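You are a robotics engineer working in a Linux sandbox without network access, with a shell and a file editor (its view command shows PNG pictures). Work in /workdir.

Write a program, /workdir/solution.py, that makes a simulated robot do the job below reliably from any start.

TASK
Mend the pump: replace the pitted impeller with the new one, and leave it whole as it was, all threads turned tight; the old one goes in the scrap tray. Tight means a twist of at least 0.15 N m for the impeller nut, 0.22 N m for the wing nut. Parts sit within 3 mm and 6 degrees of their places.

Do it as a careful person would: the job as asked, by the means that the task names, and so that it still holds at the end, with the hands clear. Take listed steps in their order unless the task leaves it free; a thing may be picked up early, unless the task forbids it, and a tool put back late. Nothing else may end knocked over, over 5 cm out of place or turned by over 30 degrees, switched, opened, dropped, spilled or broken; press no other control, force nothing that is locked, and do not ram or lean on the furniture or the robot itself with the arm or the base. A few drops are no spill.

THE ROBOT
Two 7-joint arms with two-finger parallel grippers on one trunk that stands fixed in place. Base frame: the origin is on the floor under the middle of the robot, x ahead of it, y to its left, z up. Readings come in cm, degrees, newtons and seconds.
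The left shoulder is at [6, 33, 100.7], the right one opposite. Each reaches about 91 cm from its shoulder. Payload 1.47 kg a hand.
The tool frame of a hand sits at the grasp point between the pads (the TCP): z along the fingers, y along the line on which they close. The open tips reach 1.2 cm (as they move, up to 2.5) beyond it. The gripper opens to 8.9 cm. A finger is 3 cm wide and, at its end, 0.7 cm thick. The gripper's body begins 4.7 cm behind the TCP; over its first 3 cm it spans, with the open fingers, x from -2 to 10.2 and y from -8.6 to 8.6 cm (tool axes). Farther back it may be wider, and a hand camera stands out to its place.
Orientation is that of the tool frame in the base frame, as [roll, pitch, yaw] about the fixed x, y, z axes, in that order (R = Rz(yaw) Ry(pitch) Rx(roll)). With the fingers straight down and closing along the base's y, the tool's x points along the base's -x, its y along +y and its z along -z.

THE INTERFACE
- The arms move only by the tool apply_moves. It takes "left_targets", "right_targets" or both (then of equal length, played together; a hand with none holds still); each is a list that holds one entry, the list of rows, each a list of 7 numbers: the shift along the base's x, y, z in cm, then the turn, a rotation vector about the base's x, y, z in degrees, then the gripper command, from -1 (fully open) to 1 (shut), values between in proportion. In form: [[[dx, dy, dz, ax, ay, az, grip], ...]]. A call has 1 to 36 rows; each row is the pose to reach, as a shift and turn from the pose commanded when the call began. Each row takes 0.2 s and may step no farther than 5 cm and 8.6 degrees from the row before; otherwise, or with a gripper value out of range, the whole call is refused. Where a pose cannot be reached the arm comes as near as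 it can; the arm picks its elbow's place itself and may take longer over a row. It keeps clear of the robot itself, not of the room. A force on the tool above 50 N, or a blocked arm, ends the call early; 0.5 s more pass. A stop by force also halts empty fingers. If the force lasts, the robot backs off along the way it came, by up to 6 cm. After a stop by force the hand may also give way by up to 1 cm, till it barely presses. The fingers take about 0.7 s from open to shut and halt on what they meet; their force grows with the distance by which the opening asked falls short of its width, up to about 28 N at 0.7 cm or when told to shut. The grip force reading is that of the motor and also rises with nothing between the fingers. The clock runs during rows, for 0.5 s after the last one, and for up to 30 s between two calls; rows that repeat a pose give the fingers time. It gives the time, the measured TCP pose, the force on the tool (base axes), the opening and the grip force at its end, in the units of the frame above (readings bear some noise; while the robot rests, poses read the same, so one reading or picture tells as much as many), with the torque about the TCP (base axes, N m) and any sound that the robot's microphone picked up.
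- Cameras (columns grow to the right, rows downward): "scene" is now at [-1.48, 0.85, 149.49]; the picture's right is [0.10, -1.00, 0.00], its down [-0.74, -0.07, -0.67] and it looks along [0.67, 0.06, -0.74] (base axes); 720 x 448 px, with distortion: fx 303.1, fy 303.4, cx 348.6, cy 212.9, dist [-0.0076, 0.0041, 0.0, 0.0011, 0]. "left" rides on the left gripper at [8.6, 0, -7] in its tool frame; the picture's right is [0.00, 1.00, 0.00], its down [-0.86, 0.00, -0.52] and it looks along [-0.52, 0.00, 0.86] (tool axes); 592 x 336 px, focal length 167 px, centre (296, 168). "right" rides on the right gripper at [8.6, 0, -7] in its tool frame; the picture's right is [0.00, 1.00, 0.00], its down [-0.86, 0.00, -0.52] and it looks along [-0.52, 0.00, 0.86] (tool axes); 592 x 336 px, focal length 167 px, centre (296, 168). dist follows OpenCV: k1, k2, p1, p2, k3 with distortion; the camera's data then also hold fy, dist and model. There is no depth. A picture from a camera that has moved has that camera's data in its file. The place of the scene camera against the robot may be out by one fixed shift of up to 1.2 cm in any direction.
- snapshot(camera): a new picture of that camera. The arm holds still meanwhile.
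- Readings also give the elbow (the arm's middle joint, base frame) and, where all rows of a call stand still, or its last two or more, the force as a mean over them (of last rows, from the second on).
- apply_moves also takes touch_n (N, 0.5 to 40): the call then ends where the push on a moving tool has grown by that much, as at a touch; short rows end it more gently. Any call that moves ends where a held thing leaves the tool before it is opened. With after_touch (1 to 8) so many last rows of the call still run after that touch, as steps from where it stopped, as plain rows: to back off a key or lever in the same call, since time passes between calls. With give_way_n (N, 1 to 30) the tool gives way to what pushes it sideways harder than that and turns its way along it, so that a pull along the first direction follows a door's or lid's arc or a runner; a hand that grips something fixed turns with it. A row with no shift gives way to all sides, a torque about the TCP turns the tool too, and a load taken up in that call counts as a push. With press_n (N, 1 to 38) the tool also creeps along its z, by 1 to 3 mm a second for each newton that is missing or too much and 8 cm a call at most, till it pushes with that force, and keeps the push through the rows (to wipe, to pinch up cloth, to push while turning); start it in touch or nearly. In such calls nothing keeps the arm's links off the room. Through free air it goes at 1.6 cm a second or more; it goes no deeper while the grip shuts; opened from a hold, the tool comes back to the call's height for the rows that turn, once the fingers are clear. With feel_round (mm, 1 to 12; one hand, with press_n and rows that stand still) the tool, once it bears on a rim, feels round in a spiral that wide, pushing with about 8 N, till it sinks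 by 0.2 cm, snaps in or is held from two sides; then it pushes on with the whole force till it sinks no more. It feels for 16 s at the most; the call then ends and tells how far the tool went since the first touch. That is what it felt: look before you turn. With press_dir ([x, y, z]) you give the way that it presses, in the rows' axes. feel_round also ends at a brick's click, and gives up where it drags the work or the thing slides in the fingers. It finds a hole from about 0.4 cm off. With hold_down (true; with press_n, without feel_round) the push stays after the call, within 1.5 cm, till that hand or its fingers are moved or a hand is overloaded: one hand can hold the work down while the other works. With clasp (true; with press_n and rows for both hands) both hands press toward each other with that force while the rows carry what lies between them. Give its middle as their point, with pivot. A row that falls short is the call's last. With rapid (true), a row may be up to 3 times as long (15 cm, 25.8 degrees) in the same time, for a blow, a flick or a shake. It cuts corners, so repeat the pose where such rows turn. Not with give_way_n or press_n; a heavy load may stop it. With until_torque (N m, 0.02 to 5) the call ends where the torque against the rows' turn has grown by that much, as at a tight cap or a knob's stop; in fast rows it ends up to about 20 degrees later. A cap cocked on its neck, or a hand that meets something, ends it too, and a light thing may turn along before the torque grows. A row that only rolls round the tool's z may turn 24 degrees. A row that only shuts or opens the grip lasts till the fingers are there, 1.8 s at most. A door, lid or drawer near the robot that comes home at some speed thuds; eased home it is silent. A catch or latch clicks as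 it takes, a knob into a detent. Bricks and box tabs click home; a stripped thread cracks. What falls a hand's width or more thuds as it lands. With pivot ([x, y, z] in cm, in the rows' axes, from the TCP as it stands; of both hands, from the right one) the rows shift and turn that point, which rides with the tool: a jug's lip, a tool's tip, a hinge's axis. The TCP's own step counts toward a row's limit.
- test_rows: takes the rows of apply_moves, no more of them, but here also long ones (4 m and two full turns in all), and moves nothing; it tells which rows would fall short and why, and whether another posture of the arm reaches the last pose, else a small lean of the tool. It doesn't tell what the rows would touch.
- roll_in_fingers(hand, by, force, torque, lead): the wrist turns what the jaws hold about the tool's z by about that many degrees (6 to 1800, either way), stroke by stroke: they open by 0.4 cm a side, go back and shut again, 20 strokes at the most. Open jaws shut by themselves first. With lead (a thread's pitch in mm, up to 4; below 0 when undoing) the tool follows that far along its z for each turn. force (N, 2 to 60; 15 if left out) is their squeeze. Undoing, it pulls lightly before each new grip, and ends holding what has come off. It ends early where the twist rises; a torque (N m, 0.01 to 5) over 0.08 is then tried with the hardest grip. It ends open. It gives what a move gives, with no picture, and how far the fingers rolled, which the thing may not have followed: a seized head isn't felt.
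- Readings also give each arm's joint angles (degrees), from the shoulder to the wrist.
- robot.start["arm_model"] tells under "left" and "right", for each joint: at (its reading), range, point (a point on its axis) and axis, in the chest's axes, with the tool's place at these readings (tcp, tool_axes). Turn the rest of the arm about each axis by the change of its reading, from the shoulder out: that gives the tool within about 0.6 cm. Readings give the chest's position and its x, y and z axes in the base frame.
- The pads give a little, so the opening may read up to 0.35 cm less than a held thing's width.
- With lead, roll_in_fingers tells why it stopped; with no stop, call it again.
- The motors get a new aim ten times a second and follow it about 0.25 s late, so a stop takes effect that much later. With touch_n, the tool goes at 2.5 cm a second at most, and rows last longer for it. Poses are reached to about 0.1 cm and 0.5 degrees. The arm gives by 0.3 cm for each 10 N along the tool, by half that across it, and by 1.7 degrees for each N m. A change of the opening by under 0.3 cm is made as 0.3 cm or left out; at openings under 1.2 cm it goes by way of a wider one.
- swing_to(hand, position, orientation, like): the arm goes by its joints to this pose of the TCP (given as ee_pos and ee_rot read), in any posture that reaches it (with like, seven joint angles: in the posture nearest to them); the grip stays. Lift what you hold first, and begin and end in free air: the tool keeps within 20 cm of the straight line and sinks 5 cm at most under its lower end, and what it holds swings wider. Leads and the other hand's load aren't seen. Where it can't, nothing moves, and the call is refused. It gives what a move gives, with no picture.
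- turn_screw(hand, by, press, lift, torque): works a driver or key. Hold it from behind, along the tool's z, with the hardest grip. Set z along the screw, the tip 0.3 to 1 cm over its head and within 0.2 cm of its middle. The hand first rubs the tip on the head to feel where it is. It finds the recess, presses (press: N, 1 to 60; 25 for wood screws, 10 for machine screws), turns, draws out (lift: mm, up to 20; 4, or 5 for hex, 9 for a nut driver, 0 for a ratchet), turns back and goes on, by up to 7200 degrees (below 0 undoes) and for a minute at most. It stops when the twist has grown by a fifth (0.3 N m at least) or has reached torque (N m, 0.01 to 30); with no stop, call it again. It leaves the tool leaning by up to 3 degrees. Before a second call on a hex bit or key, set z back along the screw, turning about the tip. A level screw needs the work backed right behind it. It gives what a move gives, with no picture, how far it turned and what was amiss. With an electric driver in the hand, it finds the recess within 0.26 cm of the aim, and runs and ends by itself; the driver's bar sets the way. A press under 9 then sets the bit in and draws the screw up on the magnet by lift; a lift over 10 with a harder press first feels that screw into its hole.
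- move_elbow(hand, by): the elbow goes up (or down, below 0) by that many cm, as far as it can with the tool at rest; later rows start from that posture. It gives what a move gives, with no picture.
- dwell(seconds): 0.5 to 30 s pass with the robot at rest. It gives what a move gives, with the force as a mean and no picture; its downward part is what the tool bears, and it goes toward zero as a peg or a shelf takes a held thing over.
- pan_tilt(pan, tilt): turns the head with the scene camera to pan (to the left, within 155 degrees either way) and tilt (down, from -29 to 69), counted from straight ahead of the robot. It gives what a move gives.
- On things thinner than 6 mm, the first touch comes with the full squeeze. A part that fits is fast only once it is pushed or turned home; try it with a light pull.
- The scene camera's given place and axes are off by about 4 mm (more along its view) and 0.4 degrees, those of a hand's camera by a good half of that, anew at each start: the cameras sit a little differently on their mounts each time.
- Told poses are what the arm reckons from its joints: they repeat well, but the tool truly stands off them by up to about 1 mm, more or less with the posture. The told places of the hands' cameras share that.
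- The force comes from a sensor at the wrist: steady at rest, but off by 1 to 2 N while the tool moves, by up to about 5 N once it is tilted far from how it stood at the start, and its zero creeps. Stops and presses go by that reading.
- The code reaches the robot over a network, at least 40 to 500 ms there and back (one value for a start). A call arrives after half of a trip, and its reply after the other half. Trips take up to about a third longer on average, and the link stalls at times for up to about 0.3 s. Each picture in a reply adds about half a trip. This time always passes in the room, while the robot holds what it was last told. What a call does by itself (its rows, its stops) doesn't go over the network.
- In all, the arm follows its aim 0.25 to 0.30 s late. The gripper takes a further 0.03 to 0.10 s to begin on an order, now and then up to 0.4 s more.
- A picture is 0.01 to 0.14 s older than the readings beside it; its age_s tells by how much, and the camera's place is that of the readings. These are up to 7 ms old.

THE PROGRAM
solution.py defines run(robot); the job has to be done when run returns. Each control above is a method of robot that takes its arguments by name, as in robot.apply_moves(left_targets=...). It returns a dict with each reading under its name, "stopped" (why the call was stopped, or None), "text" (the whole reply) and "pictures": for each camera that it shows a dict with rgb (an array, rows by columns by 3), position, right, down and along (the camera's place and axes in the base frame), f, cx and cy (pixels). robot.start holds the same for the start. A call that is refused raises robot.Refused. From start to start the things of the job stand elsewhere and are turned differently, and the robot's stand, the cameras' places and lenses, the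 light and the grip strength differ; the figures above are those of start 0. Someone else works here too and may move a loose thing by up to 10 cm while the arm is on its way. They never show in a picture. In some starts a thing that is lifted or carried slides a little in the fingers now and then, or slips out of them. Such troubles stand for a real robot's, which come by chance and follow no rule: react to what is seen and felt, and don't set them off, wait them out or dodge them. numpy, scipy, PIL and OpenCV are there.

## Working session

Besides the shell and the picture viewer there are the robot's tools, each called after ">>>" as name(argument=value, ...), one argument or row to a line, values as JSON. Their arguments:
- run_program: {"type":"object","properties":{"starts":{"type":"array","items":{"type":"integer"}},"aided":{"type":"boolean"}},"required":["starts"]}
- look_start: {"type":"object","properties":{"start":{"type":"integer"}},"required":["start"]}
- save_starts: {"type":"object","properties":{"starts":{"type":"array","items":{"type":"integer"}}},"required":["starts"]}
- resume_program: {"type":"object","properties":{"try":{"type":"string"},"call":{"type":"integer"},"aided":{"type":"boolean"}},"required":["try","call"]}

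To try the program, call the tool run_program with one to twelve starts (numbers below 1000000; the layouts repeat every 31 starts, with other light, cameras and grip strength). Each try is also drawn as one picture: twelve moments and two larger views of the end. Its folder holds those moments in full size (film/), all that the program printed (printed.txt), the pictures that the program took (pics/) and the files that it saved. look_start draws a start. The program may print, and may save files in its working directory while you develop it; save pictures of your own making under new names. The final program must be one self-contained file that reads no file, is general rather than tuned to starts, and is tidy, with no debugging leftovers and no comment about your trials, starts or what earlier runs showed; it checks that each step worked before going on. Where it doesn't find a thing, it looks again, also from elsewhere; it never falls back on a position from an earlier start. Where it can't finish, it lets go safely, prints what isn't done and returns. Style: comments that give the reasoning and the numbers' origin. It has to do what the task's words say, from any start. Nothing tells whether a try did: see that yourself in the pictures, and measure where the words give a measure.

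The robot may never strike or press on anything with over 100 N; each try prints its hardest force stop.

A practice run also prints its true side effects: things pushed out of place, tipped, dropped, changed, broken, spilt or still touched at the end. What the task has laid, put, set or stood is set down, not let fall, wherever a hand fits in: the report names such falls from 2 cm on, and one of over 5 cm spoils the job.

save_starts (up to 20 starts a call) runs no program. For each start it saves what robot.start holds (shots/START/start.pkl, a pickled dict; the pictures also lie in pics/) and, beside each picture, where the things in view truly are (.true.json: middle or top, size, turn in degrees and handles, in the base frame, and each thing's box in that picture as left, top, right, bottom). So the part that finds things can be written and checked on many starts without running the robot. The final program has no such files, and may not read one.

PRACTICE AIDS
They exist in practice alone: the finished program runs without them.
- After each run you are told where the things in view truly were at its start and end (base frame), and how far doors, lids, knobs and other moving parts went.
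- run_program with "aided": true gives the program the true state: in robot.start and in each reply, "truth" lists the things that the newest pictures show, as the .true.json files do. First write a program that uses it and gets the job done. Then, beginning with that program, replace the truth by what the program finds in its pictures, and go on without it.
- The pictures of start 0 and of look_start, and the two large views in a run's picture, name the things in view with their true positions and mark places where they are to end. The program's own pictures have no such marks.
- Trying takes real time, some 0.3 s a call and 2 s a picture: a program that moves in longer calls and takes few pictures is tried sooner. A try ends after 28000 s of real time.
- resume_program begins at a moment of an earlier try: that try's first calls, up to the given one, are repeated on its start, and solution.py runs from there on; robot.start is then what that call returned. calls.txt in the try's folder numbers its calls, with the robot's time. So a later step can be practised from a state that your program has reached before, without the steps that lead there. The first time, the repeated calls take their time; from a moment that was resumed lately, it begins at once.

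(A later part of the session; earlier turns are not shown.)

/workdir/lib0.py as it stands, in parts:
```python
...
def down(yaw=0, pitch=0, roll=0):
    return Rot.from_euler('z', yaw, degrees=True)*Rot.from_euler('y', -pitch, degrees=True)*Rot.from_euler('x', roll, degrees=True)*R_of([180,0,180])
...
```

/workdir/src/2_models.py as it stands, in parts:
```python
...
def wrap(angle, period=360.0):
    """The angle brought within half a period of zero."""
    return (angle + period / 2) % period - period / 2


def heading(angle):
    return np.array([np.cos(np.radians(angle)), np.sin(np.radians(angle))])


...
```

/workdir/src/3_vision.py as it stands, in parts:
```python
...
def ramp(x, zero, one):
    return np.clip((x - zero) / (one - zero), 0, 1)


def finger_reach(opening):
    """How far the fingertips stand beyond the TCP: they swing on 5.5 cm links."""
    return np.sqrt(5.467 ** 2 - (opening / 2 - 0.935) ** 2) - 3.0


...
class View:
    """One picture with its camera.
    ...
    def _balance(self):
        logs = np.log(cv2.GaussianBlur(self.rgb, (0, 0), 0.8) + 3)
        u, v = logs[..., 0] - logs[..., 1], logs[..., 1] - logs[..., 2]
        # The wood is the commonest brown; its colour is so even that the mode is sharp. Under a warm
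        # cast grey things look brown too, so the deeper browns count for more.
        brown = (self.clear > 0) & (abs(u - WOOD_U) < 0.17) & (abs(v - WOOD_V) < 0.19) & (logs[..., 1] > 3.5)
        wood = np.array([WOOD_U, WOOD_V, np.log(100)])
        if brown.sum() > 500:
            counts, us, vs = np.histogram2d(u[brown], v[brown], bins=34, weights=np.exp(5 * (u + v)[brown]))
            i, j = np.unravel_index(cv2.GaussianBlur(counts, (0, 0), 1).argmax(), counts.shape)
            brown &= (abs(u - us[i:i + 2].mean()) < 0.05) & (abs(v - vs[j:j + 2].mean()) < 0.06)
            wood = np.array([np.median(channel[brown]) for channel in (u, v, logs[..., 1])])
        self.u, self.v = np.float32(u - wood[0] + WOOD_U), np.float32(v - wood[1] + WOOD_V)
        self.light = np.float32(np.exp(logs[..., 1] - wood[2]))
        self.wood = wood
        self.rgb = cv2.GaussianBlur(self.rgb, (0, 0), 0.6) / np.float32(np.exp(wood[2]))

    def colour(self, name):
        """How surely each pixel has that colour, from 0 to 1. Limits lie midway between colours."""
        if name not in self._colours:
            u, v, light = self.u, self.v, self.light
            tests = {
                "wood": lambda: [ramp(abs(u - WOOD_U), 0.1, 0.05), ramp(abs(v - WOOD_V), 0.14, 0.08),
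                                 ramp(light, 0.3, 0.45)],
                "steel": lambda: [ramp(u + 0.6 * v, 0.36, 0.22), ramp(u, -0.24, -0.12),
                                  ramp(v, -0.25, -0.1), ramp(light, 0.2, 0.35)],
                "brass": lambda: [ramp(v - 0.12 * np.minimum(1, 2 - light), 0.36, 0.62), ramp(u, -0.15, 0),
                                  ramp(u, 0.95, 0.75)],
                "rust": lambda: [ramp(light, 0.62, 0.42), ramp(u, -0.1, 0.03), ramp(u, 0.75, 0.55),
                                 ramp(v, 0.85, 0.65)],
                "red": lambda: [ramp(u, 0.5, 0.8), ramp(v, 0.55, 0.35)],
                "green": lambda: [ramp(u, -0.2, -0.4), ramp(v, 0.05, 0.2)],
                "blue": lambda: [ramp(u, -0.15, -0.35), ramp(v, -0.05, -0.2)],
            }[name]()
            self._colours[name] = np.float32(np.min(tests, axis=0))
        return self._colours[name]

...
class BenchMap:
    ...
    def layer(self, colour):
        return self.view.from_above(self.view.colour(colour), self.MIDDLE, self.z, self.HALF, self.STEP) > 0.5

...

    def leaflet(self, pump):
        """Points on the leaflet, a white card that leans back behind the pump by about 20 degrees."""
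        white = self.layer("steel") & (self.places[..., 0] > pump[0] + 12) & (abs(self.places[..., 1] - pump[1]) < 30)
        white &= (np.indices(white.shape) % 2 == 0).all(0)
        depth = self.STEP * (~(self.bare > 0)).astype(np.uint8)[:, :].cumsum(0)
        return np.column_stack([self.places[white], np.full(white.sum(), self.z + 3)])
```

```bash
cd /workdir; sed -n '/^def run/,$p' runs/007_start4/solution.py; cat runs/007_start4/printed.txt | cut -c1-230 | grep -v "^      T\|TRUTH" | head -70
```

```text
def run(robot):
    b=Bot(robot)
    T={}
    for x in robot.start['truth']:
        if 'centre' in x: T[x['name']]=x
    px,py,_=T['pump cover']['centre']
    home={'left':[42,33,103],'right':[42,-33,103]}
    b.move('right',home['right'])
    for h,s in (('left',1),('right',-1)):
        y0=90 if h=='left' else -270
        wy=py+6.8*s
        b.go(h,[px-4,wy,92],y0+(0 if h=='left' else 180),grip=G(4.6))
        b.go(h,[px,wy,88.5],y0); b.snap(h,f'{h}_w0')
        b.go(h,[px,wy,85.0],y0); b.show(h)
        for i in range(6):
            b.rows(h,stroke_rows(2,1,0.0625)); b.show(h,f'strokes {i}')
        for i in range(4):
            b.jaws(h,1); b.spin(h,180,dz=0.06,astep=22.6); b.show(h,'s'); 
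            z=b.pos(h)[2]; b.shift(h,[0,0,0.4],n=1); b.show(h,'pull'); tr(b,'wing')
            if b.pos(h)[2]-z>0.25: break
            b.shift(h,[0,0,-0.4],n=1); b.jaws(h,G(4.6)); b.spin(h,-180,astep=22.6)
        b.shift(h,[0,0,2.5]); b.snap(h,f'{h}_w1')
        yp=0
        b.go(h,[54,py+s*12,89],yp); b.snap(h,f'{h}_w2')
        b.go(h,[54,py+s*12,77.7],yp); setdown(b,h,4.6); b.snap(h,f'{h}_w3'); tr(b,'wing')
        b.go(h,[54,py+s*12,81],yp); b.snap(h,f'{h}_w4')
        b.go(h,[54,py+s*12,81],yp+s*45); b.snap(h,f'{h}_w5')
        b.go(h,[54,py+s*12,92],0)
        if h=='left': b.go(h,home[h],0)
    b.go('right',home['right'],0)
    h='left'
    b.go(h,[px-5,py+3,92],0,grip=G(5.5)); b.go(h,[px,py,90],0);  b.snap(h,'c0')
    b.go(h,[px,py,85.4],0); b.jaws(h,1); b.show(h,'cover'); b.snap(h,'c1')
    b.shift(h,[0,0,1],n=2); b.show(h,'cover up'); b.snap(h,'c2')
    b.shift(h,[0,0,3],n=3); b.show(h,'cover up'); b.snap(h,'c3'); tr(b,'cover')
    b.go(h,[54.5,py,89.5],0); b.snap(h,'c4'); b.go(h,[54.5,py,79],0); setdown(b,h,5.5); tr(b,'cover')
    b.go(h,[54.5,py,84],0); b.snap(h,'c5'); b.go(h,[54.5,py,90],0); b.snap(h,'c6')
    for i,y in enumerate((0,90,180)):
        b.go(h,[px,py,88.5],y); b.snap(h,f'n{i}')
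    b.go(h,[px,py,85.2],180,grip=G(3.2)); b.jaws(h,1); b.show(h,'nut'); b.snap(h,'n3'); tr(b,'impeller')
    for i in range(5):
        b.spin(h,5,astep=2.5); b.show(h); tr(b,'impeller nut')
    b.snap('scene','s0')
 t 11.6 l [68.08, 6.8, 84.9] [179.7, 0.4] 90.1 F [0.4, -0.2, 0.3] T [0.05, 0.05, 0.01] w 4.66 0.0 q7 -84.2 q4 62.8
strokes 0 t 21.5 l [68.04, 6.8, 85.04] [179.9, 0.3] 89.7 F [-0.1, 0.3, 0.0] T [-0.03, -0.02, 0.0] w 4.59 0.1 q7 -85.3 q4 63.2
strokes 1 t 31.6 l [68.08, 6.84, 85.25] [179.9, 0.3] 89.8 F [0.3, 0.1, 0.0] T [0.0, 0.03, 0.01] w 4.62 0.0 q7 -85.4 q4 62.9
strokes 2 t 41.7 l [68.08, 6.8, 85.36] [179.9, 0.3] 89.7 F [0.2, 0.3, 0.1] T [-0.04, 0.03, 0.01] w 4.59 0.2 q7 -85.4 q4 62.8
strokes 3 t 52.0 l [68.04, 6.79, 85.38] [179.7, 0.4] 89.7 F [-0.2, 0.2, 0.1] T [-0.03, -0.03, 0.0] w 4.59 0.1 q7 -84.9 q4 62.6
strokes 4 t 61.8 l [68.06, 6.81, 85.57] [179.8, 0.3] 89.9 F [-0.1, 0.0, -0.1] T [0.01, -0.02, 0.0] w 4.59 0.0 q7 -85.4 q4 62.5
strokes 5 t 71.8 l [68.09, 6.78, 85.7] [179.9, 0.3] 89.8 F [-0.2, -0.2, 0.3] T [0.03, -0.02, 0.01] w 4.62 0.1 q7 -85.7 q4 62.3
s t 75.8 l [68.01, 6.76, 85.74] [179.8, 0.3] 270.0 F [-0.2, -2.1, 0.2] T [-0.06, 0.04, 0.01] w 1.63 27.8 q7 88.7 q4 62.4
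pull t 77.1 l [68.0, 6.88, 86.17] [179.8, 0.3] 270.0 F [0.0, 0.0, -0.1] T [0.0, 0.01, 0.0] w 1.63 28.4 q7 88.7 q4 62.2
   >> apply_moves stopped in row 6 (left hand): the force on the tool changed by as much as was asked; the commanded pose now lies on the row's line, as far along as the tool got
setdown t 95.1 l [54.01, 12.0, 76.62] [-179.7, 0.0] -0.0 F [0.1, 0.1, 0.1] T [-0.01, -0.01, 0.0] w 1.63 27.5 q7 -169.1 q4 115.6
 t 128.9 r [68.04, -6.75, 85.09] [-180.0, -0.1] -269.9 F [-0.2, 0.1, -0.1] T [-0.03, -0.04, 0.0] w 4.62 0.1 q7 88.2 q4 61.6
strokes 0 t 139.1 r [68.02, -6.71, 85.2] [-179.8, 0.0] -270.3 F [-0.3, 0.0, 0.2] T [0.0, -0.06, 0.0] w 4.55 0.1 q7 88.4 q4 61.9
strokes 1 t 148.7 r [67.99, -6.77, 85.32] [180.0, -0.1] -270.4 F [-0.3, -0.2, 0.0] T [0.03, -0.06, 0.0] w 4.59 0.1 q7 88.5 q4 61.7
strokes 2 t 158.9 r [68.0, -6.75, 85.46] [-179.9, 0.0] -270.4 F [-0.2, 0.3, -0.3] T [-0.04, -0.05, 0.0] w 4.59 0.1 q7 88.5 q4 61.7
strokes 3 t 168.6 r [68.01, -6.73, 85.61] [-179.9, -0.1] -270.4 F [-0.1, 0.0, -0.2] T [0.01, -0.02, 0.0] w 4.59 0.1 q7 88.6 q4 61.4
strokes 4 t 178.8 r [68.03, -6.86, 85.61] [-179.9, 0.0] -270.4 F [-0.2, -0.4, -0.1] T [0.06, -0.04, -0.01] w 4.59 0.1 q7 88.3 q4 61.8
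strokes 5 t 188.7 r [68.0, -6.74, 85.83] [-180.0, -0.1] -270.3 F [0.0, 0.3, -0.1] T [-0.05, -0.02, -0.01] w 4.59 0.0 q7 88.5 q4 61.2
s t 192.7 r [67.97, -6.82, 85.8] [-179.9, -0.1] -90.1 F [-0.4, -0.3, 0.0] T [0.01, 0.04, -0.01] w 1.59 27.8 q7 -88.2 q4 62.6
pull t 193.8 r [68.07, -6.77, 86.27] [-179.9, 0.1] -90.3 F [0.1, 0.2, -0.4] T [-0.02, 0.0, -0.01] w 1.59 27.9 q7 -87.6 q4 61.7
   >> apply_moves stopped in row 6 (right hand): the force on the tool changed by as much as was asked; the commanded pose now lies on the row's line, as far along as the tool got
setdown t 205.6 r [54.05, -12.06, 76.77] [-179.9, -0.3] 0.0 F [-0.1, 0.1, 0.0] T [-0.02, -0.02, 0.0] w 1.59 27.6 q7 -168.8 q4 115.1
cover t 233.6 l [68.02, 0.01, 85.47] [-179.6, 0.2] -0.1 F [-0.3, 0.7, 0.8] T [-0.15, 0.12, -0.02] w 4.22 27.8 q7 -159.3 q4 48.8
cover up t 235.6 l [68.02, 0.04, 86.4] [-179.6, 0.2] -0.1 F [0.2, 0.1, -2.4] T [-0.01, 0.02, 0.01] w 4.22 27.6 q7 -159.0 q4 47.6
cover up t 237.8 l [68.0, -0.03, 89.46] [-179.6, 0.2] -0.1 F [0.1, -0.1, -2.2] T [0.01, 0.01, 0.01] w 4.22 28.3 q7 -158.1 q4 42.7
   >> apply_moves stopped in row 5 (left hand): the force on the tool changed by as much as was asked; the commanded pose now lies on the row's line, as far along as the tool got
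setdown t 246.4 l [54.45, -0.0, 78.1] [179.9, -0.2] -0.2 F [0.1, 0.3, -1.9] T [-0.07, 0.03, -0.01] w 4.22 27.1 q7 -158.8 q4 98.5
nut t 272.7 l [68.06, -0.04, 85.23] [-179.6, -0.2] 179.8 F [1.1, -2.0, 0.4] T [-0.06, 0.04, -0.01] w 2.18 27.5 q7 15.0 q4 45.8
 t 274.5 l [68.08, -0.02, 85.23] [-179.8, 0.2] 185.0 F [1.2, -3.4, 0.4] T [0.05, 0.06, -0.04] w 2.18 28.2 q7 20.2 q4 44.9
 t 275.8 l [68.07, -0.02, 85.24] [-179.8, 0.1] 189.8 F [1.0, -3.5, 0.3] T [0.03, 0.05, 0.0] w 2.18 27.7 q7 24.9 q4 44.9
 t 277.2 l [68.07, -0.01, 85.24] [-179.7, 0.1] 194.9 F [1.3, -3.5, 0.1] T [0.05, 0.04, -0.01] w 2.18 27.7 q7 29.9 q4 44.9
 t 278.5 l [68.07, -0.01, 85.24] [-179.7, 0.0] 199.9 F [1.2, -3.0, 0.2] T [0.0, 0.04, -0.01] w 2.18 27.6 q7 34.8 q4 44.9
 t 279.8 l [68.07, -0.0, 85.24] [-179.7, 0.0] 204.9 F [1.4, -2.9, 0.5] T [0.03, 0.04, 0.0] w 2.18 28.7 q7 39.7 q4 44.9
```

```bash
cd /workdir; python3 - <<'E'
s=open('src/3_vision.py').read()
s=s.replace("        self.wood = wood\n","")
s=s.replace('''                "rust": lambda: [ramp(light, 0.62, 0.42), ramp(u, -0.1, 0.03), ramp(u, 0.75, 0.55),
                                 ramp(v, 0.85, 0.65)],''','''                # Rust has the hue of the wood at 0.6 of its brightness. On a log scale that step is
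                # the same in the light and in the hand's shadow.
                "rust": lambda: [ramp(np.log(light), 0, -1), ramp(u, -0.1, 0.03), ramp(u, 0.75, 0.55),
                                 ramp(v, 0.85, 0.65)],''')
s=s[:s.index("    def leaflet(self")]+'''    def leaflet(self, pump):
        """Points on the leaflet: a white card that stands behind the pump and leans back by 20 degrees."""
        x, y = np.moveaxis(self.places - pump[:2], -1, 0)
        # The pump's own top, as grey as the card, shows up to 16 cm behind its foot.
        white = self.layer("steel") & (x > 8) & (abs(y) < 32) & ((x > 17) | (abs(y) > 11))
        white = cv2.morphologyEx(np.uint8(white), cv2.MORPH_OPEN, np.ones((3, 3), np.uint8))
        columns = np.flatnonzero(white.any(0))[::3]
        feet = self.places[white.argmax(0)[columns], columns]
        return np.array([[x + 0.36 * up, y, self.z + up] for x, y in feet for up in range(0, 24, 2)]).reshape(-1, 3)
'''
open('src/3_vision.py','w').write(s)
E
cat > src/4_motion.py <<'E'


# ----------------------------------------------------------------------------------------------
# Moving
# ----------------------------------------------------------------------------------------------

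FULL_OPENING = 8.87
UP = np.array([0.0, 0.0, 1.0])
# The hand camera's told place and its right, down and along, in the tool frame.
CAMERA_PLACE = np.array([8.56, 0, -7.05])
CAMERA_AXES = np.array([[0, 1, 0], [-0.856, 0, -0.517], [-0.517, 0, 0.856]])


class Trouble(Exception):
    """A step did not work out; it may on another try."""


def tool_rotation(yaw, tilt=0.0):
    """Fingers down. At yaw 0 the camera is on the robot's side; a tilt swings the fingers toward it."""
    return Rotation.from_euler("yz", [180 + tilt, yaw], degrees=True)


def grip_for(opening):
    return 1 - 2 * opening / FULL_OPENING


def clearance(tcp, rotation, opening, points):
    """The least distance from these points to the hand: its fingers, knuckles, body and wrist."""
    pad, tip = opening / 2, finger_reach(opening)
    lows = np.array([[-1.6, -pad - 1.6, -5], [-2, -pad - 4.5, -5], [-2, -8.6, -8], [-4.5, -8.6, -30]])
    highs = np.array([[1.6, pad + 1.6, tip], [2, pad + 4.5, tip - 3.6], [10.2, 8.6, -4.7], [11.5, 8.6, -7.7]])
    local = rotation.inv().apply(points - tcp)[:, None]
    return float(np.linalg.norm(local - np.clip(local, lows, highs), axis=2).min())


class Hand:
    """One arm with its gripper and camera."""

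    def __init__(self, robot, side):
        self.robot, self.side, self.reading = robot, side, robot.start
        self.sign = 1 if side == "left" else -1
        self.shoulder = np.add(robot.start["chest position"], robot.start["arm_model"][side]["point"][0])
        # The camera's told place is steadier than the TCP's reading and stands a little off it.
        self.offsets = []
        # Rows count from the commanded pose, so that is kept track of.
        self.aim, self.aim_rotation, self.grip = self.position, self.rotation, -1.0
        self.mount = np.zeros(6)
        self.pump = None  # the pump's pose as this arm measures it; each arm errs in its own way
        self.part = None  # what it carries
        self.hold = None  # that part's foot in the tool frame, and its yaw against the hand's
        self.resting = False

    def read(self, name):
        return np.array(self.reading[f"{self.side}_{name}"], float)

    @property
    def position(self):
        return self.read("ee_pos") + (np.mean(self.offsets, axis=0) if self.offsets else 0)

    @property
    def rotation(self):
        return Rotation.from_euler("xyz", self.read("ee_rot"), degrees=True)

    @property
    def opening(self):
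        return float(self.read("grip_width"))

    def bearing(self, place):
        return float(np.degrees(np.arctan2(place[1] - self.shoulder[1], place[0] - self.shoulder[0])))

    @property
    def yaw(self):
        """The commanded yaw, unwrapped. The wrist can turn from 20 to 340 degrees past the bearing."""
        across = self.aim_rotation.apply([0, 1, 0])
        rough = self.bearing(self.aim) + 180 + self.sign * self.read("joint angles")[6]
        return rough + wrap(np.degrees(np.arctan2(-across[0], across[1])) - rough)

    @property
    def tilt(self):
        return float(np.degrees(np.arcsin(self.aim_rotation.apply([1, 0, 0])[2])))

    def yaws(self, place, yaw, period):
        """The yaws that the wrist can take at that place, whole periods from the given one."""
        least = self.bearing(place) + 20
        return np.arange(least + (yaw - least) % period, least + 320, period)

    def shortfall(self, tcp, rotation):
        """By how much that pose is out of reach, measured on the level.

        From the arm's model: the wrist's middle lies 24.7 cm behind the TCP and 7.6 cm toward the
        shoulder, and with the elbow still a little bent it gets 64.4 cm from the shoulder.
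        """
        wrist = tcp - 24.7 * rotation.apply(UP) - self.shoulder
        return float(np.hypot(wrist[0], wrist[1]) - 7.6 - np.sqrt(max(64.4 ** 2 - wrist[2] ** 2, 0)))

    def play(self, rows, **stops):
        """Run the rows and say why they stopped, if they did."""
        rows = np.array(rows, float)
        self.resting = False
        self.reading = self.robot.apply_moves(**{f"{self.side}_targets": [rows.tolist()]}, **stops)
        stopped, text = self.reading["stopped"] or "", self.reading["text"]
        self.grip = rows[-1, 6]
        if "lies on the row's line" in text:
            way = rows[-1, :3] / max(np.linalg.norm(rows[-1, :3]), 1e-9)
            self.aim = self.aim + way * ((self.position - self.aim) @ way)
        elif stopped or "out of reach" in text or "press_n" in stops:
            self.aim, self.aim_rotation = self.position, self.rotation
        else:
            self.aim = self.aim + rows[-1, :3]
            self.aim_rotation = Rotation.from_rotvec(rows[-1, 3:6], degrees=True) * self.aim_rotation
        if self.part and ("left the tool" in stopped or self.opening < self.part.width - 0.5):
            self.part = None
            raise Trouble("it slipped out of the fingers")
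        if stopped and not stops:
            raise Trouble(f"the arm {stopped}")
        return stopped

    def glide(self, place=None, yaw=None, tilt=None):
        """Go through free air in a straight line, easing in and out. What is out of reach is drawn in."""
        start = np.array([*self.aim, self.yaw, self.tilt])
        goal = np.array([*(self.aim if place is None else place), self.yaw if yaw is None else yaw,
                         self.tilt if tilt is None else tilt])
        askew = (tool_rotation(*start[3:]).inv() * self.aim_rotation).as_rotvec(degrees=True)
        way = goal - start
        # Easing makes the longest step 1.57 times the mean, which has to stay under 5 cm and 8.6 degrees.
        steps = max(np.linalg.norm(way[:3]) / 2.6, (np.linalg.norm(way[3:]) + np.linalg.norm(askew)) / 5.2, 1)
        calls = int(np.ceil(steps / 32))
        count = int(np.ceil(steps / calls))
        for call in range(calls):
            rows = []
            for share in (call + (1 - np.cos(np.pi * np.arange(1, count + 1) / count)) / 2) / calls:
                state = start + share * way
                rotation = tool_rotation(*state[3:]) * Rotation.from_rotvec((1 - share) * askew, degrees=True)
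                tcp = state[:3]
                tcp[:2] -= max(0, self.shortfall(tcp, rotation)) * heading(self.bearing(tcp))
                rows.append([*(tcp - self.aim), *(rotation * self.aim_rotation.inv()).as_rotvec(degrees=True),
                             self.grip])
            self.play(rows)

    def feel_to(self, z, force, step=0.25):
        """Go straight up or down to the height z. True if something stopped it with that force."""
        while abs(z - self.aim[2]) > 0.02:
            way = np.clip(z - self.aim[2], -36 * step, 36 * step)
            count = min(36, int(np.ceil(abs(way) / step)))
            if self.play([[0, 0, way * i / count, 0, 0, 0, self.grip] for i in range(1, count + 1)], touch_n=force):
                return True
            if abs(way) < 36 * step:
                break
        return False

    def roll(self, angle, rise=0.0, step=22.5):
        """Rows that roll the tool about the upright while it rises."""
        count = max(1, int(np.ceil(abs(angle) / step)))
        return [[0, 0, rise * i / count, 0, 0, angle * i / count, self.grip] for i in range(1, count + 1)]

    def feel_round(self):
        """Bear on a rim and circle until the held part sinks over what it has to go on."""
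        self.play([[0, 0, 0, 0, 0, 0, self.grip]] * 3, press_n=8, feel_round=4)

    def open(self, opening):
        self.part = None
        if self.grip != grip_for(opening):
            self.play([[0, 0, 0, 0, 0, 0, grip_for(opening)]])

    def close(self, part):
        self.play([[0, 0, 0, 0, 0, 0, 1]])
        self.check_grip(part)

    def check_grip(self, part):
        if abs(self.opening - part.width) > 0.25:
            raise Trouble(f"the fingers closed to {self.opening:.1f} cm, not to its {part.width:.1f}")

    def carry(self, part, pose):
        """Note that the part is held, and how. The fingers centre it on the line along which they close."""
        self.part = part
        self.hold = np.append(self.aim_rotation.inv().apply(pose[:3] - self.aim) * [1, 0, 1], pose[3] - self.yaw)

    def carried_pose(self):
        return np.append(self.aim + self.aim_rotation.apply(self.hold[:3]), self.yaw + self.hold[3])

    def look(self):
        """A picture from the hand's camera. The hand has to be free, since its place is taken from it."""
        picture = self.robot.snapshot(camera=self.side)["pictures"][self.side]
        rotation = Rotation.from_matrix(
            np.array([picture["right"], picture["down"], picture["along"]]).T @ CAMERA_AXES)
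        self.aim = picture["position"] - rotation.apply(CAMERA_PLACE)
        self.offsets.append(self.aim - self.read("ee_pos"))
        return View(picture, self.mount, (self.aim, rotation, self.opening))
E
```

```text
(no output)
```

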